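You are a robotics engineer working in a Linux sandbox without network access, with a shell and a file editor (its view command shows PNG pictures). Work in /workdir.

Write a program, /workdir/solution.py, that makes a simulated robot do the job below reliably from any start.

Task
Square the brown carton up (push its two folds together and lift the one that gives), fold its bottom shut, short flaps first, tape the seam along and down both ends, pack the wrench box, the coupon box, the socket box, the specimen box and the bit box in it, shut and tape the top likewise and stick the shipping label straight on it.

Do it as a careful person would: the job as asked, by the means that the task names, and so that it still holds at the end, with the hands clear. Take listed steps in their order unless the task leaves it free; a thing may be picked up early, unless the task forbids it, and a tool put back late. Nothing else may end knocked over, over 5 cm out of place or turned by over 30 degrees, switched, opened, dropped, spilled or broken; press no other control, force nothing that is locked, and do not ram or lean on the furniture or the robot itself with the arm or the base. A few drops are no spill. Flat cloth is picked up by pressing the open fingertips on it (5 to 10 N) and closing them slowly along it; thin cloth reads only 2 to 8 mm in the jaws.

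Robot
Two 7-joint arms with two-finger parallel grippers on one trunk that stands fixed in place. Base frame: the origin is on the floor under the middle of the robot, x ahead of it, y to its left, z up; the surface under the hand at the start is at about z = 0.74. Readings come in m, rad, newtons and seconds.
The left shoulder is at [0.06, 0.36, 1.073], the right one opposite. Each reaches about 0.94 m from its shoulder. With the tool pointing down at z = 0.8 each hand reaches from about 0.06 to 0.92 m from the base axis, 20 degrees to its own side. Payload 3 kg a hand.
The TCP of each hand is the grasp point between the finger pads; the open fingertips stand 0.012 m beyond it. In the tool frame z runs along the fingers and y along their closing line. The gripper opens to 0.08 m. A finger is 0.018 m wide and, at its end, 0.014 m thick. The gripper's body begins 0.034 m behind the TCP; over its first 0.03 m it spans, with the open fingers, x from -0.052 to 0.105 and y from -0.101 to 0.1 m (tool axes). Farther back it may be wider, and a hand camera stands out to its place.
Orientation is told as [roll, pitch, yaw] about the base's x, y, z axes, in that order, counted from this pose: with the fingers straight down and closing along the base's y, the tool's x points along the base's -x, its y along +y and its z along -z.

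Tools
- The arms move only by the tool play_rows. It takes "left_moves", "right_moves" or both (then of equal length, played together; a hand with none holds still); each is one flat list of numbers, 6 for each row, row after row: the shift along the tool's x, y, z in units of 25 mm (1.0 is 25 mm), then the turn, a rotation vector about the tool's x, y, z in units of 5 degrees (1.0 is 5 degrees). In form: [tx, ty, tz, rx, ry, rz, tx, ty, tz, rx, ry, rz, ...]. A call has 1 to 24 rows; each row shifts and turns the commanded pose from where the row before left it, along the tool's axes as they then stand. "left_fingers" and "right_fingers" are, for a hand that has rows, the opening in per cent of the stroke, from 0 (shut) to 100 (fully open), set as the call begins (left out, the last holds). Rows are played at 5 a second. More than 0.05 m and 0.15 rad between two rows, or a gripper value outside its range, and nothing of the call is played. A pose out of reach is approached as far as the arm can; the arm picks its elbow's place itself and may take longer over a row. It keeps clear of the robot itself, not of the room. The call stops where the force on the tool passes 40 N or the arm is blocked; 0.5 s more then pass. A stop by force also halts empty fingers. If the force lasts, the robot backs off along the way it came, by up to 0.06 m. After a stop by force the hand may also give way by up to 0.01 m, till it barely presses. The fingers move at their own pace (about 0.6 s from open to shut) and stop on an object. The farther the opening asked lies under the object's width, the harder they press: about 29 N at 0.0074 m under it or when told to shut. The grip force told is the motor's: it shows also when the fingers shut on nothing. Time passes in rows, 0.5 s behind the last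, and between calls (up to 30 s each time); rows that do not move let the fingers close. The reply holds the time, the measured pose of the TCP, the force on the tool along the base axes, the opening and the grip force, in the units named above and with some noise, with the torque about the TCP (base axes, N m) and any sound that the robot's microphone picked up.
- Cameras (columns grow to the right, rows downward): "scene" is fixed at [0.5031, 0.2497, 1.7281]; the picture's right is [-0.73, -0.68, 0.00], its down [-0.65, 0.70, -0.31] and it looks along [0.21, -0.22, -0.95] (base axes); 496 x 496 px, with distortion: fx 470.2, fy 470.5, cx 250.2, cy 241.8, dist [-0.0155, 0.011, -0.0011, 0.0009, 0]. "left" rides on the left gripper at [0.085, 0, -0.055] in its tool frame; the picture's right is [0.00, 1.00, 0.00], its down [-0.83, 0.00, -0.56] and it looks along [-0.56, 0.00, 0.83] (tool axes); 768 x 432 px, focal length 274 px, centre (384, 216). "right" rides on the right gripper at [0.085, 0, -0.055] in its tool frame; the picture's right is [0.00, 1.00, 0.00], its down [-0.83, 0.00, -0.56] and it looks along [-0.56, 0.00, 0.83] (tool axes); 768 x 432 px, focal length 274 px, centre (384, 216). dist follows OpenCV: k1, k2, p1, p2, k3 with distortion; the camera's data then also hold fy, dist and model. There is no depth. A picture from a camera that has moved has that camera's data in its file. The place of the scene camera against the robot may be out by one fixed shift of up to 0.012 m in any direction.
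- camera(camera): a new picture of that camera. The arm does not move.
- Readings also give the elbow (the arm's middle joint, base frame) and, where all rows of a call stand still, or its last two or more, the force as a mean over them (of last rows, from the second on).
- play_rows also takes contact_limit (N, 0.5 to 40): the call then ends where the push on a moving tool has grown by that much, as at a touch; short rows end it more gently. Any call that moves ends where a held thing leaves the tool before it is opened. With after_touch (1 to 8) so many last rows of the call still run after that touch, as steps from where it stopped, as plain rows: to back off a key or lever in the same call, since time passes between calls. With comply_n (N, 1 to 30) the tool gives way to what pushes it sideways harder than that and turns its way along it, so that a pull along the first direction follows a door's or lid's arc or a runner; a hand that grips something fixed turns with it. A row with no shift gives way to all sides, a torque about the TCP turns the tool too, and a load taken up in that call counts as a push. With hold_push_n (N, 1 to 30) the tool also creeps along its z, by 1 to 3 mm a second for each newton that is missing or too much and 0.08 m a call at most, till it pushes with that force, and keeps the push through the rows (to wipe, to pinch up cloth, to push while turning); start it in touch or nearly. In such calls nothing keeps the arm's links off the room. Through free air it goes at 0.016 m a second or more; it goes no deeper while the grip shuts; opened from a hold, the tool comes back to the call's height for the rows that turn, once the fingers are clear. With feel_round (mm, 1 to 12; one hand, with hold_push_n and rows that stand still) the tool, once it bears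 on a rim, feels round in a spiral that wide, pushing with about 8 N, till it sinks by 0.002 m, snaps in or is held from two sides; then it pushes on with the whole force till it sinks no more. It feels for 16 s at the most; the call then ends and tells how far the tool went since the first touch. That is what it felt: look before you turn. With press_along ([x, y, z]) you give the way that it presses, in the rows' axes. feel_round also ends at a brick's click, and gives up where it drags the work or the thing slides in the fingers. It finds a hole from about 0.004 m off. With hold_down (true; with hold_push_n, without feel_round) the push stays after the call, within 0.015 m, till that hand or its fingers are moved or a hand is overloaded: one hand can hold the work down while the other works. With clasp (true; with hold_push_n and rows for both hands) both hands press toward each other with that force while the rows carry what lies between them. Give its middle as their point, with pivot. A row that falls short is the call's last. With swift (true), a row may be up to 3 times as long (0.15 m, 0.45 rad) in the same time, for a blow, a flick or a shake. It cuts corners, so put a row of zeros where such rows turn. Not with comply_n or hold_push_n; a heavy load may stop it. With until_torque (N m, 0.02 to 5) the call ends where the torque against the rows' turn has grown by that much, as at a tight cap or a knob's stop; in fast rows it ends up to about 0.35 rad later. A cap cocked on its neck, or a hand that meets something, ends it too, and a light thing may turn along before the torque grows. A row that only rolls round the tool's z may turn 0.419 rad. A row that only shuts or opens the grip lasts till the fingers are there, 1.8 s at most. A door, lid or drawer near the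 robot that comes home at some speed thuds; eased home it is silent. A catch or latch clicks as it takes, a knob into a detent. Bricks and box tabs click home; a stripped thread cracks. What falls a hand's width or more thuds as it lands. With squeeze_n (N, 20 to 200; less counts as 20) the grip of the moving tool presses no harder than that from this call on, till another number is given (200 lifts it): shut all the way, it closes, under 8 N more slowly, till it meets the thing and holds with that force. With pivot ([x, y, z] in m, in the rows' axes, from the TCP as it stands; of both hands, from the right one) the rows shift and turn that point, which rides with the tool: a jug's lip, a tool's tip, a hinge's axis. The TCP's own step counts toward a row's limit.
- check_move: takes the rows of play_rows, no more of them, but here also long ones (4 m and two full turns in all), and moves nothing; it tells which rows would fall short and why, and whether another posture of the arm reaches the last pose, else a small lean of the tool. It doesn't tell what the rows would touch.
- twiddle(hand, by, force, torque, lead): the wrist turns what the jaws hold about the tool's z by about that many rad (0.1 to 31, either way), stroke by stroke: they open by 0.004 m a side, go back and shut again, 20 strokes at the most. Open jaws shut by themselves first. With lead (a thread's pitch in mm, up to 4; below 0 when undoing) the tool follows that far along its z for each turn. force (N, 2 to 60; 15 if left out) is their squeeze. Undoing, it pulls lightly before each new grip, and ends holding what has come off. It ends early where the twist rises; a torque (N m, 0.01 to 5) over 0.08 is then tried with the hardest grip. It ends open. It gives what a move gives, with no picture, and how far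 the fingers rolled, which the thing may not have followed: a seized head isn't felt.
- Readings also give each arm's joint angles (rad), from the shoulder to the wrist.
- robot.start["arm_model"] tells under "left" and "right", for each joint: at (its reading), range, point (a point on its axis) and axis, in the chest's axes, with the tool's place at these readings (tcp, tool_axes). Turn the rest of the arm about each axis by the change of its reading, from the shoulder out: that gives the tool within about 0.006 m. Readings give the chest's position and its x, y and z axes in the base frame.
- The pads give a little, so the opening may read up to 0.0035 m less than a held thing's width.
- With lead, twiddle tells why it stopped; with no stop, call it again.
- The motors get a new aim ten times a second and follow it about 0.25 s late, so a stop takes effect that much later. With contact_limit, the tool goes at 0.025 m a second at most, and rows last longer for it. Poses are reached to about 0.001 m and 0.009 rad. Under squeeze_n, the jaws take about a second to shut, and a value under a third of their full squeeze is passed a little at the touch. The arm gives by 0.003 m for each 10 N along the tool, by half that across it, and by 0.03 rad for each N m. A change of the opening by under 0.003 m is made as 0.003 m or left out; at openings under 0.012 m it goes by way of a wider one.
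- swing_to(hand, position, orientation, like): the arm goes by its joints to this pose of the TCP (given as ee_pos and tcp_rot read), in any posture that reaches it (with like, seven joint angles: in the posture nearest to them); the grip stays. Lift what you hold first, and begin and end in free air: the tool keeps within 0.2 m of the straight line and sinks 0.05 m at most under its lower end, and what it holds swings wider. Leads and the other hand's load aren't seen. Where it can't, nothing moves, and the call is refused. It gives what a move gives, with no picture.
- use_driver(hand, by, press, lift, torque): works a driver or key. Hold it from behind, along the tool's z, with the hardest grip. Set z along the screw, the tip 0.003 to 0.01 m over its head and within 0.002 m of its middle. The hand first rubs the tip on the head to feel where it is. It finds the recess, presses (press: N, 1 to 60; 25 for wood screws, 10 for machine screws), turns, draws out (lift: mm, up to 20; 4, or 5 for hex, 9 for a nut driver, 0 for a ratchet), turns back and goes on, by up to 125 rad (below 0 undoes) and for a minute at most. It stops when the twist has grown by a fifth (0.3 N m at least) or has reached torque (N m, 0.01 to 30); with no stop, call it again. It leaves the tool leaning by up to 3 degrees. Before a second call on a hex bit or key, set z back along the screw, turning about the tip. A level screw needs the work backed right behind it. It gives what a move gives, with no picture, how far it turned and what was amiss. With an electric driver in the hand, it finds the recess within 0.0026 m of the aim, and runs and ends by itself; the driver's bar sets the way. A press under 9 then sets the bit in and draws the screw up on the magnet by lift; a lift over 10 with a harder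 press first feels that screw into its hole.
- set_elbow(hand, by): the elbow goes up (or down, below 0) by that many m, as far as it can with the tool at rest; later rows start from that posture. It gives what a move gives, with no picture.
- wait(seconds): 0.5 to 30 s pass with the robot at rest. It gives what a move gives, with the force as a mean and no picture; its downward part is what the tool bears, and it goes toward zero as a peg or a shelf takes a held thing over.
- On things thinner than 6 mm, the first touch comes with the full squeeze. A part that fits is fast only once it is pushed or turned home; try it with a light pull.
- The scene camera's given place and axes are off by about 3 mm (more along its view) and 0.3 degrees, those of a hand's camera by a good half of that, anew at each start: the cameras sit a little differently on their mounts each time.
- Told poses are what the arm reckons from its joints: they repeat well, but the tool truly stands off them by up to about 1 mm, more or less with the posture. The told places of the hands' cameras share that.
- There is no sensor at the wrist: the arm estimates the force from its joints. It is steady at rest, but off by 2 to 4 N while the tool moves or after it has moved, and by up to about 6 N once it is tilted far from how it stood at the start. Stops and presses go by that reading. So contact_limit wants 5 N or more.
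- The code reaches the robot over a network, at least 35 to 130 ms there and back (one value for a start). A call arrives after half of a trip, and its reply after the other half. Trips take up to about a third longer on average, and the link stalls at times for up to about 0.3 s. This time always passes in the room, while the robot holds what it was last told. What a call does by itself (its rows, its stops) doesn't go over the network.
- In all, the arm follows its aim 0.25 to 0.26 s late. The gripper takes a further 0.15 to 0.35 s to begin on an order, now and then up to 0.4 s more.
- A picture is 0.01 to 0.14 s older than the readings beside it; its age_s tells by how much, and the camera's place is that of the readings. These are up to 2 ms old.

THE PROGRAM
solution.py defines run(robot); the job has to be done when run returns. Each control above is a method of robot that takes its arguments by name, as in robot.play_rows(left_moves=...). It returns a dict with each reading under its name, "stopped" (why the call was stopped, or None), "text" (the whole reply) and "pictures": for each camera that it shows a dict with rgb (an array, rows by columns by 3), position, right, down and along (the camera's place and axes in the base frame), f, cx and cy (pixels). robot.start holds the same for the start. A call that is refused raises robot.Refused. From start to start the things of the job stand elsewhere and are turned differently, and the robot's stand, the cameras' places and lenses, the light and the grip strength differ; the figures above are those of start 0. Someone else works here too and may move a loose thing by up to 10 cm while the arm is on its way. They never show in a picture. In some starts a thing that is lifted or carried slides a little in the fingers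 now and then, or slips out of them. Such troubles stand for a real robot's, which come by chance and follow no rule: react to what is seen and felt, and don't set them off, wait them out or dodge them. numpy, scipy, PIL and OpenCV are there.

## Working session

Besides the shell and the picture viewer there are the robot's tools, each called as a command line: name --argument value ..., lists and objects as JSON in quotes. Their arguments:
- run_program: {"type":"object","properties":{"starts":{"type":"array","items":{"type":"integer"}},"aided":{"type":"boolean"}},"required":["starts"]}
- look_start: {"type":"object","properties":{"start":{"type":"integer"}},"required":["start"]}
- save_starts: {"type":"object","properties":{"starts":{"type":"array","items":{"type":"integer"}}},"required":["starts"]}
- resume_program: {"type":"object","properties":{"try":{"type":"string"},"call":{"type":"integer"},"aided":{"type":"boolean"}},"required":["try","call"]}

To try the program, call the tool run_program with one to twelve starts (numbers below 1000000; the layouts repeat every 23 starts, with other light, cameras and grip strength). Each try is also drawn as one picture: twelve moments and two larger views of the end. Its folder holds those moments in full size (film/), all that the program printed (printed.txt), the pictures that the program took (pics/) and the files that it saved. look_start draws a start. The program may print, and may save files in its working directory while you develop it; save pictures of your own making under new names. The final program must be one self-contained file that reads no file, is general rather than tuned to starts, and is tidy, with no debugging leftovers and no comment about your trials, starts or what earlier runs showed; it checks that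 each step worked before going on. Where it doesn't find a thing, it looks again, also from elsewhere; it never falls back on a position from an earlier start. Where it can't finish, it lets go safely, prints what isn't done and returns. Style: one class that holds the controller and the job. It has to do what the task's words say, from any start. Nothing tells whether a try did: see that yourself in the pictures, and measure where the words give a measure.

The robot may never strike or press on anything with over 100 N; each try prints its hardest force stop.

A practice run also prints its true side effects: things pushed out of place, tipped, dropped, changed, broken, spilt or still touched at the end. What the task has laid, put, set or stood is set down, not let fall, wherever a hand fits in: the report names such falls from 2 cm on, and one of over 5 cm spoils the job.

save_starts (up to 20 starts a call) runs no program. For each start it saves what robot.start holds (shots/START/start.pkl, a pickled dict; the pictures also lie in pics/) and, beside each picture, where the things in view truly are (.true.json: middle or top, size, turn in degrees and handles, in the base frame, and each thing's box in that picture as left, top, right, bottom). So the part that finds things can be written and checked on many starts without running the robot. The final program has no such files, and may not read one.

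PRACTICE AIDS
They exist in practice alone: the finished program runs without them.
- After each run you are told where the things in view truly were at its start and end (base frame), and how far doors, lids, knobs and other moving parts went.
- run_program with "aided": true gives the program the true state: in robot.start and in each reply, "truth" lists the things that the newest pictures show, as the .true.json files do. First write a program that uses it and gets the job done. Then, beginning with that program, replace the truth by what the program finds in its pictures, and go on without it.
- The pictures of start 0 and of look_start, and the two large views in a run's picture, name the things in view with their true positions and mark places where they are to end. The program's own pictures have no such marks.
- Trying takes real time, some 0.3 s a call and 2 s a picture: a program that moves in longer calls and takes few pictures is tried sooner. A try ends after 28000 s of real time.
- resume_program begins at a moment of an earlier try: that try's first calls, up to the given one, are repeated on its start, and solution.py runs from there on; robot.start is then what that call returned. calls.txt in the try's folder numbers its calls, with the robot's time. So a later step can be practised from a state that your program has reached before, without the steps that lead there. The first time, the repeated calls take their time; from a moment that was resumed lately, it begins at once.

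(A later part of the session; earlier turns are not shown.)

```bash
cd /workdir; cat src/d_job.py
```

```text
    def work_carton(self, action, height, before, *after):
        """Act till the carton, seen from this height, has the first of the shapes after."""
        def see(views):
            self.carton = goal
            if self.see_carton(views, *after):
                return "done"
            self.carton = start
            return self.see_carton(views, before) and "not done"

        for _ in range(3):
            start = self.carton
            if not self.attempt(action):
                for hand in HANDS:
                    self.withdraw(hand)
            goal = self.carton
            self.flank(height)
            if self.search("the carton", HANDS, see) == "done":
                return
        raise RuntimeError(f"{action.__name__} leaves the carton as it was")

    # Squaring the carton up

    def at_fold(self, hand, y, z):
        """The pose in which the inner edge of the fingertips is at (y, z) of the flat carton."""
        pose = self.leaning(7) @ shift(FINGER_HALF, 0, -TIP)
        return shift(0, y, z) @ (pose if hand == LEFT else mirror(pose))

    def squaring_place(self):
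        """Where the flat carton leaves the hands room at both folds."""
        things = self.clutter()
        sheet = [((-HALF_TUBE, RIGHT_FOLD, 0), (HALF_TUBE, LEFT_FOLD, 1))]
        hands = (self.at_fold(LEFT, LEFT_FOLD + 0.014, 0.742),
                 self.at_fold(RIGHT, RIGHT_FOLD - 0.014, 0.748))
        room_now = min(room(self.carton, sheet, things), 0.01)

        def cost(frame):
            x, y = frame[:2, 3]
            at_folds = min(self.hand_room(frame @ hand, 0.04, things) for hand in hands)
            on_the_way = min(room(between(self.carton, frame, part), sheet, things)
                             for part in (0.3, 0.6, 1))
            return (np.hypot(x - 0.68, y + 0.02) + 0.001 * abs(yaw_of(frame))
                    + 10 * max(0.015 - at_folds, 0) + 5 * max(room_now - on_the_way, 0))

        best = min((place(x, y, yaw_of(self.carton) * part) for part in (0, 0.5, 1)
                    for x in np.arange(0.62, 0.73, 0.02) for y in np.arange(-0.06, 0.05, 0.02)),
                   key=cost)
        return best if cost(best) < cost(self.carton) - 0.025 else None

    def drag_flat(self, goal):
        grips = {LEFT: shift(0, 0.05, 0.7595) @ CAMERA_BEHIND,
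                 RIGHT: shift(0, -0.2, 0.7615) @ CAMERA_BEHIND}

        def follow(frames, **options):
            self.move({hand: [frame @ grips[hand] for frame in frames] for hand in HANDS}, **options)

        follow([shift(-0.03, 0, 0.16) @ self.carton], fingers=OPEN, settle=2)
        self.find_carton(flat_shape())
        follow([shift(z=0.02) @ self.carton], fingers=0.04)
        follow([self.carton], step=0.008, settle=1)
        follow([between(self.carton, goal, part / 4) for part in (1, 2, 3, 4)], step=0.01, settle=2)
        self.spread(0.01, 0.03)
        self.spread(0.07, 0.15)
        self.carton = goal

    def raise_walls(self):
        """Push the folds together, lift the right one and bend the walls past square."""
        def folds(pairs, **options):
            self.move({hand: [self.carton @ self.at_fold(hand, *pair[i]) for pair in pairs]
                       for i, hand in enumerate(HANDS)}, **options)

        def corner(angle, crease, rise):
            sin, cos = sin_cos(angle)
            return crease - 2 * HALF_W * cos, 0.7425 + 2 * HALF_W * sin + rise

        def left_crease(angle):
            """The rising left wall meets the hand's body, which shoves the carton aside."""
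            sin, cos = sin_cos(angle)
            return LEFT_FOLD + min(-BOARD * sin, -0.0337 - (BOARD - 0.0612 * cos) / sin)

        left, right = LEFT_FOLD, RIGHT_FOLD
        folds([((left + 0.012, 0.83), (right - 0.014, 0.83))], fingers=OPEN, settle=2)
        self.find_carton(flat_shape())
        folds([((left + 0.012, 0.79), (right - 0.014, 0.79))], fingers=0.04)
        folds([((left + 0.012, 0.75), (right - 0.014, 0.754))], step=0.015, settle=1)
        folds([((left + 0.012, 0.7437), (right - 0.014, 0.748))], step=0.002, settle=1)
        folds([((left - 0.005, 0.7437), (right + 0.006, 0.748))], step=0.005, settle=2)
        folds([((left - 0.006, 0.7437), (right + 0.008, 0.758)),
               ((left - 0.007, 0.7437), (right + 0.013, 0.773))], step=0.003, settle=2)
        folds([((left, 0.7437), corner(angle, left_crease(angle) - 2 * HALF_L + 0.005,
                                      np.interp(angle, (65, 88), (0, -0.003))))
               for angle in sweep(9, 95, 3)], settle=1)
        self.go(LEFT, self.carton @ self.at_fold(LEFT, left + 0.014, 0.755), step=0.005)
        self.go(LEFT, self.carton @ self.at_fold(LEFT, left + 0.11, 0.9))
        self.carton = self.carton @ shift(0, left_crease(95) + 0.005 - left)

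        def bend(angles, rises):
            poses = [self.at_fold(RIGHT, *corner(angle, -HALF_L, np.interp(angle, *rises)))
                     for angle in angles]
            self.go(RIGHT, *(self.carton @ pose for pose in poses))

        bend(sweep(95, 135, 2), ((95, 135), (-0.003, 0.001)))
        self.wait(7)
        bend(sweep(135, 90, 3), ((90, 110, 135), (0.012, 0.005, 0.003)))
        self.go_by(RIGHT, 0, 0, 0.03, step=0.008)
        self.spread(0.05, 0.08)

    def open_tube(self):
        goal = self.squaring_place()
        if goal is not None:
            self.drag_flat(goal)
        self.raise_walls()

    def square_up(self):
        self.work_carton(self.open_tube, 1.05, flat_shape(), *map(lying_shape, (0, -12, 12)))

    # Turning the carton over between both hands

    def turn_over(self, half, grip, lift, angles, tilts, goal):
        """Clasp the walls at grip, turn the carton about y and set it down with the grip at goal."""
        def clasp(frame, out, part):
            angle = angles[0] + (angles[1] - angles[0]) * part
            tilt = np.interp(part, *tilts)
            edge = np.copysign(FINGER_HALF, tilt)
            pose = (turn(Y, angle) @ shift(0, half + out, edge) @ self.leaning(90 - tilt)
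                    @ shift(edge, 0, -TIP))
            return frame @ pose, frame @ mirror(pose)

        def follow(steps, **options):
            self.move(dict(zip(HANDS, zip(*(clasp(*step) for step in steps)))), **options)

        def at_height(frame, z):
            return shift(z=z - frame[2, 3]) @ frame

        squeeze = -0.004
        follow([(at_height(grip, 0.99), 0.06, 0)], fingers=0.05)
        follow([(grip, 0.025, 0), (grip, 0.006, 0)])
        follow([(grip, squeeze, 0)], step=0.003, settle=2)
        follow([(at_height(grip, lift), squeeze, 0)], step=0.02, settle=1)
        parts = np.linspace(0, 1, int(abs(angles[1] - angles[0]) / 6.6) + 1)[1:]
        follow([(at_height(between(grip, goal, part), lift), squeeze, part) for part in parts],
               swing=8.4, settle=2)
        follow([(shift(z=0.01) @ goal, squeeze, 1)], step=0.02, settle=1)
        follow([(shift(z=-0.002) @ goal, squeeze, 1)], step=0.004, settle=2)
        follow([(goal, 0.006, 1)], step=0.005)
        follow([(shift(z=0.02) @ goal, 0.026, 1), (at_height(goal, 1.0), 0.05, 1)])

    def stand_up(self):
        """Stand the carton on its top flaps, its length across the table."""
        goal = place(0.665, -0.06, 0)
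        self.turn_over(OUTER_L, self.carton @ shift(0.005, 0, 0.838), 0.915, (-35, 55),
                       ((0, 1), (47, 47)), goal @ shift(0.025, 0, 0.86))
        self.carton = goal @ turn(Z, 90)

    def flip(self):
        tilts = ((0, 0.22, 0.39, 0.56, 0.72, 0.89, 1), (-40, -30, -20, -10, 10, 35, 47))
        self.go_both(self.carton, [shift(-0.03, 0.26, 1.03) @ CAMERA_BEHIND])
        self.turn_over(OUTER_W, self.carton @ shift(z=0.836), 0.91, (180, 0), tilts,
                       WORKPLACE @ shift(z=0.8195))
        self.carton = WORKPLACE

    def turn_upright(self):
        taped = taped_shape(BOTTOM_FACE)
        self.work_carton(self.flip, 1.05, taped, carton_shape(TOP_FACE, 0, 0), taped)

    # The bottom

    def fold_bottom_short_flaps(self):
        hand = turn(X, -30) @ CAMERA_BEHIND
        tips = [(0, -OPEN / 2 - offset, TIP) for offset in (0, FINGER_THICK)]
        hinge = np.array([0, HALF_L, BOTTOM_FACE - 2 * BOARD])

        def pose(angle, press, radius=None):
            radius = radius or np.interp(angle, (0, 60, 90, 130), (0.055, 0.045, 0.04, 0.034))
            return self.on_flap(hinge, Y, angle, radius, hand, tips, press)

        frame = self.carton @ turn(Z, -90)
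        self.spread(0.06, 0)
        self.go_both(frame, [pose(0, -0.06, 0.14), pose(0, -0.03, 0.1), pose(0, -0.01)], fingers=OPEN)
        self.go_both(frame, [pose(angle, 0.002) for angle in sweep(0, 160)])
        self.wait(10)
        self.go_both(frame, [pose(angle, -0.001) for angle in sweep(160, 70)])
        self.spread(0.07, 0.12)

    def carry_round(self):
        """Carry the carton round by a long flap till its length points away from the robot."""
        pinch = shift(0, -HALF_W - BOARD / 2, 0.97) @ CAMERA_BEHIND
        start = self.carton
        self.move({LEFT: [shift(0.65, 0.27, 1.08) @ CAMERA_OUTSIDE],
                   RIGHT: [shift(z=0.08) @ start @ pinch]}, fingers=0.04)
        self.go(RIGHT, start @ pinch)
        self.set_fingers(RIGHT, 0)
        self.go_by(RIGHT, 0, 0, 0.02, step=0.01)
        self.go(RIGHT, *(shift(z=0.02) @ between(start, WORKPLACE, part) @ pinch
                         for part in np.linspace(0, 1, 14)))
        self.go(RIGHT, WORKPLACE @ pinch, step=0.007, settle=2)

    def turn_lengthwise(self):
        for _ in range(4):
            self.attempt(self.carry_round)
            self.carton = place(*self.told[RIGHT][:2, 3], yaw_of(self.told[RIGHT]) % 360 - 180)
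            self.carton = self.carton @ shift(0, HALF_W + BOARD / 2)
            self.set_fingers(RIGHT, 0.04)
            self.go_by(RIGHT, 0, 0, 0.08)
            self.go_by(RIGHT, 0, -0.08, 0.04)
            self.flank(1.1)
            self.find_carton(carton_shape(BOTTOM_FACE, 92, 0))
            if near(self.carton, WORKPLACE, 0.015, 7):
                return
        raise RuntimeError("could not turn the carton lengthwise")

    def fold_bottom_long_flaps(self):
        def pose(angle, press, radius=0.06):
            return self.on_long_flap(BOTTOM_FACE, angle, radius, 40, press)

        self.go_both(self.carton, [pose(0, -0.05, 0.13), pose(0, -0.01)], fingers=OPEN)
        self.go_both(self.carton, [pose(angle, 0.001 + angle * 2e-5) for angle in sweep(0, 90)])
        self.wait(10)
        self.go_both(self.carton, [pose(angle, -0.002) for angle in sweep(90, 40)])
        self.spread(0.1, 0.08)

    def hold_shut(self, face):
        """Press both long flaps down with the left hand astride the seam."""
        astride = self.carton @ shift(-0.065, 0, face + 0.009) @ turn(Y, -16) @ CAMERA_BEHIND
        self.go_by(RIGHT, 0, -0.14, 0)
        self.go(LEFT, shift(z=0.09) @ astride, fingers=0.05)
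        self.go(LEFT, astride, step=0.012, settle=2)

    def shut_bottom(self):
        """Fold the bottom flaps and leave the left hand holding the long ones down."""
        def shapes(shorts, longs):
            return [carton_shape(BOTTOM_FACE, *angles) for angles in itertools.product(shorts, longs)]

        standing, short_in = shapes((0, 92), [0])
        self.work_carton(self.stand_up, 1.1, lying_shape(0), standing)
        self.work_carton(self.fold_bottom_short_flaps, 1.1, standing,
                         *shapes((92, (92, 0), (0, 92)), [0]))
        self.turn_lengthwise()
        self.work_carton(self.fold_bottom_long_flaps, 1.08, short_in,
                         *shapes([92], (52, (52, 0), (0, 52))))
        self.hold_shut(BOTTOM_FACE)

    # Taping

    def fetch_gun(self, face):
        """Take the gun and bring it over the carton's far end, checking that it sits as taken."""
        self.go(RIGHT, self.reachable(RIGHT, shift(z=0.2) @ self.gun @ GUN_GRIP), fingers=OPEN)
        self.go(RIGHT, self.reachable(RIGHT, shift(-0.03, 0, 0.11) @ self.gun @ GUN_GRIP), settle=2)
        self.search("the tape gun", [RIGHT], self.see_gun)
        grip = self.gun @ GUN_GRIP
        self.go(RIGHT, shift(z=0.05) @ grip, fingers=0.06)
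        self.go(RIGHT, grip, step=0.02, settle=1, contact_limit=10)
        self.set_fingers(RIGHT, 0)
        if not self.holds(RIGHT, HANDLE_WIDTH):
            raise RuntimeError("the fingers missed the gun's handle")
        self.has_gun = True
        marks = handle_marks(self.look(RIGHT))
        self.go(RIGHT, *(shift(z=z) @ grip for z in (0.005, 0.015, 0.03, 0.05, 0.075, 0.1)), GUN_LEVEL,
                self.gun_pose(0.64, -0.3, face + 0.06, 0),
                self.carton @ self.gun_pose(GUN_END - 0.03, -0.14, face + 0.05, -3),
                self.carton @ self.gun_pose(GUN_END + 0.014, 0, face + 0.03, -6), settle=2)
        if np.any(np.abs(handle_marks(self.look(RIGHT)) - marks) > (6, 14)):
            raise RuntimeError("the gun has slid in the fingers")

    def put_gun_back(self):
        """Lay the gun where it was taken, or just take the hand away if it has none."""
        if not self.has_gun:
            self.withdraw(RIGHT)
            return
        self.has_gun = False
        grip = self.gun @ GUN_GRIP
        if self.told[RIGHT][1, 3] > -0.26:
            away = 0.02 * np.sign(self.told[RIGHT][0, 3] - self.carton[0, 3])
            self.go(RIGHT, *(self.reachable(RIGHT, shift(away, y, z) @ self.told[RIGHT])
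                             for y, z in ((0, 0.02), (-0.2, 0.08))),
                    self.gun_pose(0.62, -0.3, 0.95, -10))
        self.go(RIGHT, GUN_LEVEL)
        if self.holds(RIGHT, HANDLE_WIDTH):
            self.go(RIGHT, *(shift(z=z) @ grip for z in (0.1, 0.07, 0.045, 0.025, 0.012)))
            self.go(RIGHT, shift(z=-0.001) @ grip, step=0.004, settle=2)
            self.set_fingers(RIGHT, 0.06)
            self.go(RIGHT, shift(z=0.06) @ grip, self.reachable(RIGHT, shift(z=0.2) @ grip))

    @staticmethod
    def gun_pose(x, y, z, lean, longer=0.0):
        """The hand that holds the gun upright with its roller at this point."""
        gun = shift(x, y, z) @ turn(Y, lean) @ aim(-Y, -Z)
        return gun @ shift(-longer, 0, -GUN_HEIGHT) @ GUN_GRIP

    def is_taped(self, face):
        """Tell whether tape, more orange than the card, lies along the seam and down both ends."""
        def shows_tape(view, frame, side):
            tape, card = (sample(view, view["colours"], patch(frame, (-0.006, 0.006), ys, 0))
                          for ys in (np.sort([0.002 * side, 0.012 * side]),
                                     np.sort([0.04 * side, 0.06 * side])))
            tints = [np.median(colours @ (0, 1, -1)) for colours in (tape, card) if len(colours)]
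            return len(tints) < 2 or tints[0] - tints[1] > 0.13

        self.flank(face + 0.14)
        views = self.find_carton(taped_shape(face))
        spots = [(view, shift(x, 0, face), side)
                 for view, side in zip(views, (1, -1)) for x in np.linspace(-0.09, 0.09, 5)]
< truncated lines 303-389 >
...0.055 + angle / 14000, 15 + angle / 9, 0.002)
                                   for angle in sweep(0, 140, 7.5)])
        self.wait(10)
        self.go_both(self.carton, [pose(-angle, 0.045, 25, -0.002) for angle in sweep(140, 70, 10)])
        self.spread(0.03, 0.1)

    def obstacles(self, *without):
        """Points on what stands round the boxes."""
        return np.vstack([
            self.clutter(*without),
            patch(self.carton, (-HALF_L, HALF_L), (HALF_W, HALF_W + FLAP), TOP_FACE),
            *(patch(self.carton, (x, x), (-HALF_W, HALF_W), z)
              for x in (-OUTER_L, OUTER_L) for z in np.arange(0.76, 0.92, 0.01))])

    def plan_grasp(self, name, *ignored):
        """The grasp of a box that leaves the hand the most room, here and in the carton."""
        frame, (length, width, height) = self.boxes[name]
        things = self.obstacles(name, *ignored)
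        things = things[np.hypot(*(things[:, :2] - frame[:2, 3]).T) < 0.2]
        grasps = []
        for quarter, lean, slack, offset in itertools.product(
                range(4), range(-30, 31, 5), (0.018, 0.01), (0, -0.015, 0.015)):
            across, along = (length, width) if quarter % 2 else (width, length)
            pose = (frame @ turn(Z, 90 * quarter) @ shift(offset, 0, TABLE + height - 0.012)
                    @ turn(Y, lean) @ aim(-Z, X) @ shift(z=-TIP))
            camera_side = (yaw_of(frame) + 90 * quarter + 90) % 360 - 90
            if (across < 0.064 and 0 <= camera_side <= 235
                    and 0.012 < abs(BOXES[name][2][0]) - offset < 0.051
                    and apply(pose, (0.11, 0, -0.046))[2] > TABLE + 0.012
                    and self.within_reach(LEFT, shift(z=0.05) @ pose)
                    and self.within_reach(LEFT, pose)):
                free = self.hand_room(pose, across + slack, things)
                merit = min(free, 0.008) + 0.3 * slack - 0.0001 * abs(lean) - 0.2 * abs(offset)
                dip = (along / 2 + abs(offset)) * sin_cos(abs(lean))[0]
                grasps.append({"merit": merit, "free": free, "pose": pose, "width": across,
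                               "opening": across + slack, "offset": offset, "dip": dip})
        if not grasps:
            raise RuntimeError(f"the {name} box is out of reach")
        return max(grasps, key=lambda grasp: grasp["merit"])

    def find_box(self, name):
        """Place the named box and the others that are in view."""
        def see(views):
            for other in self.boxes:
                top = self.box_top(other)
                if other != name and len(sample(views[0], views[0]["free"], top)) > 0.9 * len(top):
                    self.see_box(views, other)
            return self.see_box(views, name)

        self.search(f"the {name} box", [LEFT], see)

    def hover(self, name):
        pose = self.plan_grasp(name)["pose"]
        self.go(LEFT, *(self.reachable(LEFT, shift(z=z) @ pose) for z in (0.13, 0.1)),
                fingers=OPEN, settle=2)
        self.find_box(name)

    def grip_box(self, name, grasp):
        self.go(LEFT, self.reachable(LEFT, shift(z=0.07) @ grasp["pose"]),
                shift(z=0.035) @ grasp["pose"], fingers=grasp["opening"], settle=2)
        self.go(LEFT, grasp["pose"], step=0.01, settle=1, contact_limit=10)
        self.set_fingers(LEFT, 0)
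        if not self.holds(LEFT, grasp["width"]):
            raise RuntimeError(f"the fingers missed the {name} box")
        self.go_by(LEFT, 0, 0, 0.05, step=0.015)

    def set_box_down(self, grasp, pose):
        self.go(LEFT, shift(z=0.05) @ pose, shift(z=0.012) @ pose)
        self.go(LEFT, pose, step=0.004, settle=1)
        self.set_fingers(LEFT, grasp["opening"])
        self.go(LEFT, shift(z=0.05) @ pose, self.reachable(LEFT, shift(z=0.12) @ pose))

    def make_room(self, name):
        """Move the neighbour that is most in the way of a box to a free spot."""
        def gain(other):
            if other == name:
                return self.plan_grasp(name)["free"] + 0.002
            return min(self.plan_grasp(name, other)["free"], self.plan_grasp(other)["free"])

        neighbour = max(self.boxes, key=gain)
        if neighbour == name:
            return
        self.hover(neighbour)
        grasp, things = self.plan_grasp(neighbour), self.obstacles(neighbour)
        frame, size = self.boxes[neighbour]
        block = [(np.negative(size) / 2, (size[0] / 2, size[1] / 2, 1))]
        steps = [shift(x - frame[0, 3], y - frame[1, 3])
                 for x in np.arange(0.63, 0.82, 0.02) for y in np.arange(0.22, 0.37, 0.02)]
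        step = max(steps, key=lambda step: min(room(step @ frame, block, things),
                                               self.hand_room(step @ grasp["pose"], OPEN, things)))
        self.grip_box(neighbour, grasp)
        self.set_box_down(grasp, step @ grasp["pose"])
        self.boxes[neighbour] = step @ frame, size
        self.hover(name)

    def lower_into_carton(self, name, grasp):
        """Bring the box as far down as the hand fits in."""
        x, side, floor = BOXES[name][2]
        under = self.boxes[name][1][2] + grasp["dip"]
        y = side * (HALF_W - grasp["width"] / 2 - 0.028)
        spot = self.carton @ shift(x, y) @ aim(-Z, -np.sign(x) * X) @ shift(grasp["offset"])
        carry, release = max(0.9, 0.868 + under), max(0.807, floor + under + 0.003)
        self.go(LEFT, self.reachable(LEFT, shift(z=0.08) @ self.told[LEFT]), shift(z=carry) @ BESIDE,
                shift(0, 0.21, carry) @ spot, shift(z=carry) @ spot, settle=1)
        self.go(LEFT, shift(z=release + 0.02) @ spot, step=0.025)
        self.go(LEFT, shift(z=release) @ spot, step=0.005, settle=1)
        if not self.holds(LEFT, grasp["width"]):
            raise RuntimeError(f"the {name} box is not in the fingers")

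    def leave_carton(self):
        """Take the left hand up out of the carton and over to the boxes."""
        self.go_by(LEFT, 0, 0, max(0.92 - self.told[LEFT][2, 3], 0))
        self.go_by(LEFT, 0, max(0.16 - self.told[LEFT][1, 3], 0), 0)
        self.go(LEFT, shift(z=0.92) @ BESIDE)

    def pack_box(self, name):
        self.hover(name)
        if self.plan_grasp(name)["free"] < 0.003:
            self.make_room(name)
        grasp = self.plan_grasp(name)
        self.grip_box(name, grasp)
        if self.attempt(self.lower_into_carton, name, grasp):
            self.set_fingers(LEFT, grasp["width"] + 0.008)
            del self.boxes[name]
        elif self.holds(LEFT, grasp["width"]):
            self.leave_carton()
            self.set_box_down(grasp, grasp["pose"])

    def lies_in_carton(self, name):
        """Look down into the carton for the colour of a box."""
        self.go(LEFT, shift(z=1.0) @ BESIDE, self.carton @ shift(0, -0.02, 1.0) @ self.leaning(-15),
                fingers=OPEN, settle=2)
        view = self.look(LEFT)
        inside = patch(self.carton, (-0.1, 0.1), (-0.07, 0.07), 0.78)
        self.go(LEFT, shift(z=1.0) @ BESIDE)
        return np.count_nonzero(sample(view, likeness(view, BOXES[name][1]), inside) > 90) > 10

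    def pack(self):
        self.work_carton(self.splay_long_flaps, 1.03,
                         carton_shape(TOP_FACE, 0, 0),
                         *(carton_shape(TOP_FACE, 0, long) for long in (-86, (-86, 0), (0, -86))))
        self.go_by(RIGHT, -0.05, -0.16, 0)
        self.go_by(LEFT, 0, 0.12, -0.04)
        for name in BOXES:
            for _ in range(5):
                if not self.attempt(self.pack_box, name):
                    self.withdraw(LEFT)
                self.leave_carton()
                if name not in self.boxes:
                    break
                self.go(LEFT, OVERLOOK, fingers=OPEN, settle=2)
                if not self.attempt(self.find_box, name) and self.lies_in_carton(name):
                    del self.boxes[name]
                    break
            else:
                raise RuntimeError(f"could not pack the {name} box")
        self.go_by(LEFT, 0, 0, 0.1)

    # The top

    def shut_top(self):
        """Fold the short flaps, then the long ones, and leave the left hand holding both down."""
        def short(end, angle, radius, press=0.0):
            tips = [(0, end * (OPEN / 2 + offset), TIP) for offset in (0, FINGER_THICK)]
            hinge = np.array([end * HALF_L, 0.035, TOP_FACE - 2 * BOARD])
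            return self.carton @ self.on_flap(hinge, end * X, angle, radius, CAMERA_OUTSIDE, tips, press)

        def right_long(angle, radius, tilt, press=0.0):
            return self.carton @ shift(0.07) @ mirror(self.on_long_flap(TOP_FACE, angle, radius, tilt, press))

        def left_long(angle, radius, tilt, press=0.0):
            hand = turn(X, -tilt) @ turn(Y, -18) @ CAMERA_BEHIND
            tips = [(x, 0.03, TIP) for x in (-FINGER_HALF, FINGER_HALF)]
            hinge = np.array([-0.07, HALF_W, TOP_FACE - BOARD])
            return self.carton @ self.on_flap(hinge, Y, angle, radius, hand, tips, press)

        self.flank(1.03)
        self.find_carton(carton_shape(TOP_FACE, 0, -86))
        steady = self.carton @ mirror(shift(0, 0.083, TOP_FACE - 0.0085) @ self.leaning(25)
                                      @ shift(-FINGER_HALF, 0, -TIP))
        self.go(RIGHT, shift(z=0.06) @ steady, shift(z=0.015) @ steady, fingers=0.016)
        self.go(RIGHT, steady, step=0.004, settle=1)
        self.go(LEFT, short(-1, 0, 0.11, -0.01), short(-1, 0, 0.05, -0.01), fingers=OPEN)
        self.go(LEFT, *(short(-1, angle, np.interp(angle, (0, 90, 122), (0.05, 0.038, 0.046)))
                        for angle in sweep(0, 123)))
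        self.wait(10)
        self.go(LEFT, *(short(-1, angle, 0.04) for angle in sweep(120, 60, 10)),
                short(-1, 0, 0.11), short(1, 0, 0.11, -0.01), short(1, 0, 0.06, -0.01))
        self.go(LEFT, *(short(1, angle, 0.06 - 0.002 * angle / 90, 0.002 * angle / 90)
                        for angle in sweep(0, 90, 5)), step=0.01, settle=1)

        self.go_by(RIGHT, 0, -0.03, 0.04)
        self.go_by(RIGHT, 0, -0.09, 0)
        self.go(RIGHT, right_long(-90, 0.11, 50, -0.03), fingers=0.025)
        self.go(RIGHT, right_long(-105, 0.1, 50), right_long(-105, 0.063, 50), step=0.015)
        self.go(RIGHT, *(right_long(angle, np.interp(angle, (-100, 0, 90), (0.063, 0.055, 0.048)),
                                    np.interp(angle, (-60, 30), (50, 40)), 0.004 * max(angle, 0) / 90)
                         for angle in sweep(-105, 90, 7.5)), settle=1)

        self.go_by(LEFT, 0, 0, 0.04, step=0.015)
        self.go_by(LEFT, 0, 0.16, 0.04)
        self.go(LEFT, left_long(-90, 0.115, 45, -0.05), fingers=0.06)
        self.go(LEFT, left_long(-103, 0.11, 45), left_long(-103, 0.06, 45), step=0.015)
        self.go(LEFT, *(left_long(angle, np.interp(angle, (-100, 0, 90), (0.06, 0.052, 0.045)),
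                                  np.interp(angle, (-60, 70), (45, 0)), 0.004 * max(angle, 0) / 90)
                        for angle in sweep(-103, 90, 7.5)), left_long(90, 0.045, 0, 0.007), settle=1)
        self.go_by(RIGHT, 0, -0.01, 0.03)
        self.go_by(RIGHT, 0, -0.12, 0.08)

    # The label

    def take_label(self):
        """Pinch the label's free end and peel it off the feeder."""
        def grip():
            return self.label @ shift(LABEL_HINGE, 0, LABEL_HEIGHT) @ LABEL_PINCH @ shift(z=-0.015)

        self.go(RIGHT, self.reachable(RIGHT, shift(-0.05, 0.03, 0.1) @ grip()), fingers=OPEN, settle=2)
        self.search("the label", [RIGHT], self.see_label)
        self.go(RIGHT, grip() @ shift(z=-0.04), fingers=0.066)
        self.go(RIGHT, grip(), step=0.01, settle=1)
        self.set_fingers(RIGHT, 0)
        self.go_by(RIGHT, 0.008, 0, 0.06, step=0.01)
        self.go_by(RIGHT, -0.04, 0, 0.08, settle=2)
        if self.see_label([self.look(RIGHT)]):
            raise RuntimeError("the label is still on the feeder")

    def lay_label(self, spot):
        """Touch the label's far end down, lower the rest after it and slip the fingers off."""
        def laying(angle, reach):
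            sin, cos = sin_cos(angle)
            return spot @ shift(LABEL_HALF[0] - reach * cos, 0, reach * sin) @ LABEL_PINCH

        first = laying(LABEL_PITCH + 5, 0.082)
        self.go(RIGHT, shift(z=0.05) @ first)
        self.go(RIGHT, shift(z=0.004) @ first, step=0.012)
        self.go(RIGHT, *(laying(angle, np.interp(angle, (9, 50), (0.077, 0.082)))
                         for angle in sweep(LABEL_PITCH + 5, 9, 10)), step=0.005, settle=2)
        self.go_by(RIGHT, 0.004, 0, 0.004, fingers=0.014, settle=3)
        self.go(RIGHT, spot @ shift(-0.07, 0, 0.025) @ LABEL_PINCH, step=0.004)
        self.go_by(RIGHT, 0, 0, 0.05, settle=2)

    def see_laid_label(self, views):
        frame, matches = fit(label_shape(TOP_FACE - 0.002), views, self.carton, 0.06, 30,
                             [(label_shape(TOP_FACE - 0.002, 0.002), WHITE)])
        if np.all(matches > (0.2, 0.3)):
            self.label = frame
            return True
        return False

    def stick_label(self):
        self.go_by(LEFT, 0, 0.15, 0)
        for _ in range(3):
            if self.attempt(self.take_label):
                break
            self.withdraw(RIGHT)
        else:
            raise RuntimeError("could not take the label")
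        self.lay_label(self.carton @ shift(0, 0.037, TOP_FACE - 0.0015))
        self.search("the label on the carton", [RIGHT], self.see_laid_label)
        for x in (0.035, 0, -0.035):
            dab = self.label @ shift(x, 0, TOP_FACE + TIP) @ turn(Y, -10) @ CAMERA_BEHIND
            self.go(RIGHT, shift(z=0.02) @ dab, fingers=0.02)
            self.go(RIGHT, shift(z=-0.004) @ dab, step=0.005, settle=3)
            self.go(RIGHT, shift(z=0.02) @ dab)
        self.go_by(RIGHT, 0, -0.1, 0.12)
        self.flank(1.0)
        self.find_carton(taped_shape(TOP_FACE))
        self.search("the label on the carton", HANDS, self.see_laid_label)
        if not near(self.label, self.carton, 0.06, 5):
            raise RuntimeError("the label is askew")

    # The job

    def do_job(self):
        steps = [("find the things", self.survey),
                 ("square the carton up", self.square_up),
                 ("shut the bottom", self.shut_bottom),
                 ("tape the bottom", self.tape_seam, BOTTOM_FACE),
                 ("turn the carton upright", self.turn_upright),
                 ("pack the boxes", self.pack),
                 ("shut the top", self.shut_top),
                 ("tape the top", self.tape_seam, TOP_FACE),
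                 ("stick the label on", self.stick_label)]
        for done, (_, *step) in enumerate(steps):
            if not self.attempt(*step):
                self.attempt(self.withdraw, LEFT)
                self.attempt(self.put_gun_back)
                print("Not done:", ", ".join(what for what, *_ in steps[done:]))
                return
        print("The carton is packed, taped and labelled.")


def run(robot):
    Packer(robot).do_job()
```

```bash
cd /workdir; sed -n 300,392p src/d_job.py
```

```text
        views = self.find_carton(taped_shape(face))
        spots = [(view, shift(x, 0, face), side)
                 for view, side in zip(views, (1, -1)) for x in np.linspace(-0.09, 0.09, 5)]
        self.move({
            LEFT: [self.carton @ shift(-0.13, 0.1, face + 0.1) @ turn(Z, 45) @ CAMERA_OUTSIDE],
            RIGHT: [self.carton @ shift(0.12, -0.11, face + 0.07) @ turn(Z, -135) @ CAMERA_OUTSIDE],
        }, settle=2)
        for hand, yaw in ((LEFT, 180), (RIGHT, 0)):
            end = turn(Z, yaw) @ shift(OUTER_L, 0, face - 0.025) @ turn(Y, 90)
            spots.append((self.look(hand), end, -1))
        self.flank(face + 0.14)
        return all(shows_tape(view, self.carton @ spot, side) for view, spot, side in spots)

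    def roll(self, face, points, step=0.006):
        """Lead the roller through points (x, z, lean) of the seam; return how far the arm gives."""
        self.go(RIGHT, *(self.carton @ self.gun_pose(x, 0, face + z, lean, self.gun_longer)
                         for x, z, lean in points), step=step, swing=3, settle=2)
        return difference(self.told[RIGHT], self.pose(RIGHT))[0]

    def feel(self, face, point, inward):
        """Press the roller in at a point till the arm gives; return the depth and the give."""
        def press(depth):
            return self.roll(face, [point + depth * inward[[0, 2, 1]]], 0.004) @ inward

        free = press(-0.005)
        for depth in (0.002, 0.005, 0.008, 0.011):
            give = free - press(depth)
            if give > 0.0017:
                break
        return depth, give

    def start_strip(self, face):
        """Roll tape up the far end and onto the seam.

        The gun twists in the fingers if the roller catches on an edge, so it goes round the
        edges with clearance, and how far the roller stands out is felt on the top.
        """
        self.fetch_gun(face)
        self.gun_longer = 0.0
        self.roll(face, [(GUN_END + 0.014, -0.06, -3)], 0.025)
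        self.roll(face, [(GUN_END - 0.008, -0.06, 0)])
        self.roll(face, [(GUN_END - 0.008, ROLLER + 0.002, 0)])
        depth, give = self.feel(face, (OUTER_L - 0.008, ROLLER, 0), -Z)
        if give < 0.001:
            raise RuntimeError("the gun's roller does not meet the carton")
        self.gun_longer = give - depth
        self.roll(face, [(OUTER_L - 0.012, ON_TOP, 0), (OUTER_L - 0.06, ON_TOP, 0)])

    def finish_strip(self, face):
        """With the left hand beside the seam, roll on and down the near end, and tear off."""
        hold = self.carton @ self.on_long_flap(face, 90, 0.025, 45, 0.006)
        self.go_by(LEFT, 0, 0, 0.03)
        self.go(LEFT, self.carton @ shift(-0.06, 0.14, face + 0.08) @ turn(Z, 45) @ CAMERA_OUTSIDE)
        self.go(LEFT, shift(0, 0.03, 0.03) @ hold, shift(z=0.01) @ hold, fingers=OPEN)
        self.go(LEFT, hold, step=0.005, settle=1)
        self.roll(face, [(0, ON_TOP, -5), (-0.055, ON_TOP, -20), (-HALF_L, ON_TOP, -35)])
        self.roll(face, [(0.003 - GUN_END, ROLLER - 0.004, -45), (-0.003 - GUN_END, 0.002, -55),
                         (-0.005 - GUN_END, -0.008, -65)], 0.004)
        depth, _ = self.feel(face, (-GUN_END, -0.012, -65), X)
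        self.roll(face, [(depth + 0.001 - GUN_END, -0.03, -65), (depth + 0.002 - GUN_END, -0.065, -65)])
        self.roll(face, [(-GUN_END - 0.012 * k, 0.002 * k - 0.065, 5 * k - 65) for k in range(1, 10)], 0.012)

    def tape_seam(self, face):
        """Tape the seam that the left hand holds shut; lay another strip if one falls short."""
        for _ in range(5):
            self.go(RIGHT, self.carton @ shift(0.04, -0.2, face + 0.1) @ mirror(CAMERA_OUTSIDE),
                    fingers=OPEN, settle=2)
            self.search("the carton held shut", HANDS, lambda views: self.see_carton(
                views, carton_shape(face, 90, 90), span=0.02), movers=[RIGHT])
            if not self.attempt(self.start_strip, face):
                self.put_gun_back()
                continue
            self.attempt(self.finish_strip, face)
            self.go_by(LEFT, 0, 0, 0.02)
            self.go_by(LEFT, 0, 0.1, 0.08)
            self.put_gun_back()
            if self.is_taped(face):
                return
            self.hold_shut(face)
        raise RuntimeError("the tape does not cover the seam and both ends")

    # Packing

    def splay_long_flaps(self):
        def pose(angle, radius, tilt, press):
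            return self.on_long_flap(TOP_FACE, angle, radius, tilt, press, inside=True)

        self.go_both(self.carton, [pose(0, 0.12, 15, -0.008), pose(0, 0.055, 15, -0.004)],
                     fingers=0.05)
        self.go_both(self.carton, [pose(-angle, 0.055 + angle / 14000, 15 + angle / 9, 0.002)
                                   for angle in sweep(0, 140, 7.5)])
        self.wait(10)
        self.go_both(self.carton, [pose(-angle, 0.045, 25, -0.002) for angle in sweep(140, 70, 10)])
```

```bash
cd /workdir; cat src/a_shapes.py src/c_vision.py
```

```text
# Shapes are lists of rectangles, each a corner and two sides; a line has one side only.


def cuboid(low, high):
    sides = np.diag(np.subtract(high, low))
    return [(low + sides[i] * end, sides[i - 1], sides[i - 2]) for i in range(3) for end in (0, 1)]


def line(start, end):
    return start, end - start, np.zeros(3)


def level(xs, ys, z):
    return [(np.array([xs[0], ys[0], z]), X * (xs[1] - xs[0]), Y * (ys[1] - ys[0]))]


def circle(centre, radius, z):
    points = np.array([(*centre, z)]) + [radius * turn(Z, angle)[:3, 0] for angle in range(0, 361, 15)]
    return [line(*ends) for ends in zip(points, points[1:])]


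def moved(pose, shape):
    return [(apply(pose, corner), pose[:3, :3] @ u, pose[:3, :3] @ v) for corner, u, v in shape]


def flat_shape():
    """The four upper flaps of the flat carton, with the layer under them at the folds."""
    slot = np.array([0, LEFT_FOLD - 2 * HALF_W, 0.7525])
    shape = []
    for fold, wall in (((0, LEFT_FOLD, 0.7475), 0.0445), ((0, RIGHT_FOLD, 0.7525), 0.048)):
        inset = np.copysign(SLOT, fold[1]) * Y
        for out in (X, -X):
            corner = fold - inset + wall * out
            shape += [(corner, FLAP * out, slot - fold + 2 * inset),
                      (corner, FLAP * out, (TABLE - fold[2]) * Z)]
    return shape


def lying_shape(lean):
    """The tube on its side, with its upright walls leaning to the right by that much."""
    sin, cos = sin_cos(lean)
    corner = np.array([0, -HALF_L - BOARD / 2, TABLE])
    width, wall = (2 * HALF_L + BOARD) * Y, (2 * HALF_W + BOARD) * (Z * cos - Y * sin)
    return [(start - half * X, 2 * half * X, side) for start, side, half in (
        (corner, width, HALF_TUBE), (corner + wall, width, HALF_TUBE),
        (corner, wall, HALF_TUBE - BOARD), (corner + width, wall, HALF_TUBE - BOARD))]


def carton_shape(face, short, long):
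    """The standing carton, its pairs of short and long upper flaps folded inward by these angles."""
    shape = []
    for yaw, angles, out, half, z in ((0, short, HALF_L, HALF_W, face - 0.008),
                                      (90, long, HALF_W, HALF_L, face - 0.0045)):
        wall = np.array([BOARD / 2, -half, TABLE]), 2 * half * Y, (z - TABLE) * Z
        flap = np.array([BOARD / 2, SLOT - half, 0]), 2 * (half - SLOT) * Y, FLAP * Z
        for end, angle in zip((0, 180), np.broadcast_to(angles, 2)):
            side = turn(Z, yaw + end) @ shift(out)
            shape += moved(side, [wall]) + moved(side @ shift(z=z) @ turn(Y, -angle), [flap])
    return shape


def taped_shape(face):
    return (cuboid((-HALF_L - 0.001, -HALF_W - 0.001, TABLE), (HALF_L + 0.001, HALF_W + 0.001, face - 0.003))
            + level((-HALF_L, HALF_L), (-HALF_TAPE, HALF_TAPE), face - 0.0025))


def box_shape(size, inset=0.0):
    x, y = np.array(size[:2]) / 2 - inset
    return cuboid((-x, -y, TABLE + inset), (x, y, TABLE + size[2]))


def handle_shape(inset=0.0):
    return cuboid(np.add((HANDLE_ENDS[0], HANDLE_Y - HANDLE_WIDTH / 2, 0.753), inset),
                  np.subtract((HANDLE_ENDS[1], HANDLE_Y + HANDLE_WIDTH / 2, 0.785), inset))


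def label_shape(z, inset=0.0):
    x, y = np.subtract(LABEL_HALF, inset)
    return level((-x, x), (-y, y), z)


def outline(shape, eye):
    """Points on the shape's edges that can be seen from the eye, and the edges' directions."""
    rows = []
    for corner, u, v in shape:
        for start, side in ((corner, u), (corner + v, u), (corner, v), (corner + u, v)):
            length, ray = np.linalg.norm(side), start + side / 2 - eye
            count = int(np.ceil(np.linalg.norm(np.cross(side, ray)) / (ray @ ray) / 0.03))
            rows += [(*start + side * (i + 0.5) / count, *side / length) for i in range(count)]
    rows = np.array(rows)
    rows = rows[np.unique(rows[:, :3].round(4), axis=0, return_index=True)[1]]
    rays = rows[:, :3] - eye
    seen = np.ones(len(rows), bool)
    for corner, u, v in shape:
        normal = np.cross(u, v)
        part = (corner - eye) @ normal / (rays @ normal + 1e-15)
        hit = eye + part[:, None] * rays - corner
        inside = [np.abs(hit @ side - side @ side / 2) < side @ side * 0.499 for side in (u, v)]
        seen &= ~((part > 0) & (part < 0.995) & inside[0] & inside[1])
    return rows[seen, :3], rows[seen, 3:]


# Pictures

WAYS = 16


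def project(view, points):
    local = (points - view["eye"]) @ view["axes"]
    return view["centre"] + view["f"] * local[..., :2] / np.maximum(local[..., 2:], 1e-3)


def sample(view, image, points):
    """The image's values at those of the points that are in view."""
    u, v = pixels_of(view, points)
    return image[v, u][view["free"][v, u] > 0]


def pixels_of(view, points):
    last = np.array(view["free"].shape[::-1]) - 1
    return np.moveaxis(np.rint(np.clip(project(view, points), 0, last)).astype(int), -1, 0)


def blanked(view, bodies):
    """The view without the pixels that these bodies, each given by its corners, cover."""
    free = view["free"].copy()
    for corners in bodies:
        if np.all((corners - view["eye"]) @ view["axes"][:, 2] > 0.01):
            cv2.fillConvexPoly(free, cv2.convexHull(project(view, corners).astype(np.int32)), 0)
    return {**view, "free": free}


def make_view(picture, hand, gap):
    """A hand's picture with its camera, its edges and the pixels free of fingers."""
    image = np.log(np.ascontiguousarray(picture["rgb"], np.float32) + 12)
    mix = np.float32([[0, 1, 0], [1, -1, -1], [0, 0, 1]])
    view = {"eye": np.array(picture["position"]), "f": picture["f"],
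            "centre": np.array([picture["cx"], picture["cy"]]),
            "axes": np.column_stack([picture[axis] for axis in ("right", "down", "along")]),
            "edges": edge_maps(image), "colours": cv2.GaussianBlur(image, (0, 0), 0.7) @ mix,
            "free": np.pad(np.ones(np.subtract(image.shape[:2], 6), np.uint8), 3)}
    profile = ((-0.002, 0.014), (0.017, 0.014), (0.004, -0.02), (0.03, -0.03))
    fingers = [[(x, side * (gap / 2 + out), z) for x in (-0.011, 0.011) for out, z in profile]
               for side in (-1, 1)]
    return blanked(view, apply(hand, fingers))


def handle_marks(view):
    """The pixel row where the red handle in the hand ends, and its width near the camera."""
    u = int(view["centre"][0])
    strip = view["colours"][-75:, u - 14:u + 15].mean(axis=1) * (0.5, 1, 1)
    end = np.linalg.norm(strip[2:] - strip[:-2], axis=1).argmax()
    red = view["colours"][10:60, u - 130:u + 130, 1:].sum(axis=2) > 0.25
    return np.array([end, np.median(red.sum(axis=1))])


def likeness(view, colour):
    """How like the colour (0 to 255) each pixel is; shade counts for little."""
    wood = sample(view, view["colours"], patch(np.eye(4), (0.55, 0.95), (-0.55, 0.45), TABLE))
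    misfit = (view["colours"] - np.median(wood, axis=0) - colour[:3]) / (colour[3], colour[4], colour[4])
    return (255 * np.exp(-(misfit ** 2).sum(axis=2))).astype(np.uint8)


def edge_maps(image):
    """For each direction, how clearly (0 to 255) a straight edge runs that way through each pixel."""
    slope_x, slope_y = (cv2.Sobel(image, -1, dx, 1 - dx, scale=0.125) for dx in (1, 0))
    u, v = np.meshgrid(*[np.arange(-7, 8)] * 2)
    maps = []
    for way in range(WAYS):
        sin, cos = sin_cos(180 * way / WAYS)
        stroke = np.exp(-(u * cos + v * sin) ** 2 / 40 - (v * cos - u * sin) ** 2 / 1.2)
        across = cv2.filter2D(slope_y * float(cos) - slope_x * float(sin), -1, stroke / stroke.sum())
        strength = np.sqrt(cv2.transform(across ** 2, np.full((1, 3), 1 / 3)))
        maps.append(np.maximum(strength - cv2.GaussianBlur(strength, (0, 0), 4), 0))
    maps = np.maximum(np.array(maps) - np.median(np.max(maps, axis=0)), 0)
    strongest = cv2.dilate(maps.max(axis=0), np.ones((7, 7), np.uint8))
    return np.array([cv2.GaussianBlur(way, (0, 0), 1.7) for way in 255 * maps / (strongest + 0.004)], np.uint8)


def support(view, maps, points, directions, places):
    """For each place (x, y, yaw in radians), the maps' sum at the points and how many are in view."""
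    def placed(local):
        turned = (local[:, 0] + 1j * local[:, 1]) * np.exp(1j * places[:, 2:])
        return np.stack(np.broadcast_arrays(turned.real + places[:, :1], turned.imag + places[:, 1:2],
                                            local[:, 2]), axis=-1)

    points, way = placed(points), 0
    if len(maps) > 1:
        run = project(view, points + 0.002 * (placed(directions) - placed(0 * directions)))
        run -= project(view, points)
        way = np.rint(np.arctan2(run[..., 1], run[..., 0]) * WAYS / np.pi).astype(int) % WAYS
    u, v = pixels_of(view, points)
    free = view["free"][v, u]
    return (maps[way, v, u] * free).sum(axis=1) / 255, free.sum(axis=1)


def fit(shape, views, guess, span, turn_span, paints=()):
    """The place near the guess where a shape best matches the views, and how well (0 to 1).

    The matches are those of the shape's edges and of each paint, which is a shape whose
    edges lie in a colour, and that colour.
    """
    parts = [shape] + [part for part, _ in paints]
    evidence = [[view["edges"]] + [likeness(view, colour)[None] for _, colour in paints]
                for view in views]
    step = np.clip(span / 10, 0.002, 0.008)
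    unit = np.array([1, 1, 1 / max(np.hypot(*corner[:2]) for corner, _, _ in shape)])
    reach = np.ceil(np.array([span, span, np.radians(turn_span)]) / (step * unit)).astype(int)
    grid = np.array(list(itertools.product(*(range(-n, n + 1) for n in reach))))
    places = np.array([*guess[:2, 3], np.radians(yaw_of(guess))]) + grid * step * unit
    around = np.array(list(itertools.product((-1, 0, 1), repeat=3)))
    while step > 0.0003:
        sums = np.zeros((2, len(parts), len(places)))
        for view, layers in zip(views, evidence):
            eye = apply(np.linalg.inv(guess), view["eye"])
            for layer, (part, maps) in enumerate(zip(parts, layers)):
                points, directions = outline(part, eye)
                slack = int(0.6 * step * view["f"] / np.linalg.norm(points.mean(axis=0) - eye))
                maps = np.array([cv2.dilate(image, np.ones((2 * slack + 1,) * 2)) for image in maps])
                for first in range(0, len(places), 1000):
                    batch = slice(first, first + 1000)
                    sums[:, layer, batch] += support(view, maps, points, directions, places[batch])
                sums[1, layer] += 0.1 * len(points)
        matches = sums[0] / sums[1]
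        order = np.argsort(-(matches.sum(axis=0) + matches[0]))[:40]
        guess = place(*places[order[0], :2], np.degrees(places[order[0], 2]))
        step /= 2
        places = np.unique((places[order, None] + around * step * unit).reshape(-1, 3).round(7), axis=0)
    return guess, matches[:, order[0]]

    # Seeing

    def look(self, hand):
        """Take a picture; an open hand at rest is free, so its told place is set right."""
        if self.gap(hand) > OPEN - 0.002:
            self.told[hand] = shift(*difference(self.told[hand], self.pose(hand))[0]) @ self.told[hand]
        picture = self.robot.camera(camera=hand)["pictures"][hand]
        return make_view(picture, self.pose(hand), self.gap(hand))

    def search(self, what, hands, see, movers=None):
        """Look with these hands till see finds something in the views, also from elsewhere."""
        for step in (None, (0, 0, 0.05), (-0.06, 0, 0.02), (0.1, 0, 0)):
            if step:
                self.move({hand: [self.reachable(hand, shift(*step) @ self.told[hand])]
                           for hand in movers or hands}, settle=2)
            found = see([self.look(hand) for hand in hands])
            if found:
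                return found
        raise RuntimeError(f"{what} is not to be seen")

    def see_carton(self, views, *shapes, span=0.04):
        """Place the carton by the first shape; tell whether it matches better than the others."""
        for reach in ((span, 250 * span), (0.16, 45)):
            frame, (match,) = fit(shapes[0], views, self.carton, *reach)
            if match > 0.145:
                if any(fit(other, views, frame, 0.002, 0.5)[1][0] > match for other in shapes[1:]):
                    return False
                self.carton = frame
                return True
        return False

    def box_top(self, name):
        frame, (length, width, height) = self.boxes[name]
        return patch(frame, (-length / 2, length / 2), (-width / 2, width / 2), TABLE + height)

    def see_box(self, views, name):
        """Look for a box where it was, then everywhere, lying on any of its faces."""
        def match(size, guess, *reach):
            return fit(box_shape(size), views, guess, *reach, [(box_shape(size, 0.004), colour)])

        (length, width, height), colour, _ = BOXES[name]
        others = [self.box_top(other) for other in self.boxes if other != name]
        views = [blanked(view, others) for view in views]
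        searches = [(size, place(0.74, 0.26, 0), 0.22, 90) for size in
                    ((length, width, height), (length, height, width), (width, height, length))]
        if name in self.boxes:
            searches.insert(0, (*self.boxes[name][::-1], 0.01, 12))
        for size, *where in searches:
            frame, matches = match(size, *where)
            if matches[1] > 0.3 and matches @ (1, 0.1) > 0.22:
                self.boxes[name] = match(size, frame, 0.006, 6)[0], size
                return True
        return False

    def see_gun(self, views):
        middle = shift(0.15, -0.04)
        edges = handle_shape() + circle(ROLL_AT, HUB, ROLL_TOP) + circle(ROLL_AT, ROLL, ROLL_TOP)
        red = handle_shape(0.004) + circle(ROLL_AT, HUB - 0.008, ROLL_TOP)
        for reach in ((0.16, 45), (0.25, 180)):
            frame, matches = fit(moved(middle, edges), views, place(0.74, -0.47, 10), *reach,
                                 [(moved(middle, red), RED)])
            if np.all(matches > (0.2, 0.55)):
                self.gun = frame @ middle
                return True
        return False

    def see_label(self, views):
        feeder = level((-0.02, 0.06), (-0.044, 0.044), LABEL_HEIGHT)
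        frame, matches = fit(label_shape(LABEL_HEIGHT), views, place(0.88, -0.33, 0), 0.16, 45,
                             [(label_shape(LABEL_HEIGHT, 0.002), WHITE), (feeder, DARK)])
        if np.all(matches > (0.22, 0.4, 0.2)):
            self.label = frame
            return True
        return False

    def flank(self, height):
        """Hold the open hands to both sides of the carton, their cameras looking at it."""
        self.go_both(place(*self.carton[:2, 3], 0), [shift(0, 0.16, height) @ CAMERA_OUTSIDE],
                     fingers=OPEN, settle=2)

    def find_carton(self, *shapes):
        """Place the carton by the first shape, and return the views that showed it."""
        return self.search("the carton", HANDS, lambda views: self.see_carton(views, *shapes) and views)

    def survey(self):
        self.go_both(np.eye(4), [OVERLOOK], fingers=OPEN, settle=2)
        self.carton = place(0.71, -0.01, 0)
        missing = {"the flat carton": lambda views: self.see_carton(views, flat_shape(), span=0.14),
                   "the tape gun": lambda views: self.see_gun(views[1:]),
                   "the label": lambda views: self.see_label(views[1:])}
        for name in BOXES:
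            missing[f"the {name} box"] = lambda views, name=name: self.see_box(views[:1], name)

        def see_all(views):
            for what in [what for what, see in missing.items() if see(views)]:
                del missing[what]
            return not missing

        try:
            self.search("something", HANDS, see_all)
        except RuntimeError as trouble:
            raise RuntimeError(f"{', '.join(missing)}: {trouble}") from trouble

    def clutter(self, *without):
        """Points on the tops of the things that stand round the carton."""
        parts = [self.box_top(name) for name in self.boxes if name not in without]
        roll = patch(np.eye(4), (-ROLL, ROLL), (-ROLL, ROLL), ROLL_TOP + 0.003)
        roll = roll[np.hypot(roll[:, 0], roll[:, 1]) < ROLL + 0.002]
        parts += [apply(self.gun @ shift(*ROLL_AT), roll),
                  patch(self.gun, HANDLE_ENDS, (HANDLE_Y - 0.012, HANDLE_Y + 0.012), 0.788),
                  patch(self.gun, (-0.06, ROLLER), (-ROLLER, 0.025), ROLL_TOP + 0.003),
                  patch(self.label, (-0.026, 0.092), (-0.06, 0.06), LABEL_HEIGHT)]
        return np.vstack(parts)
```

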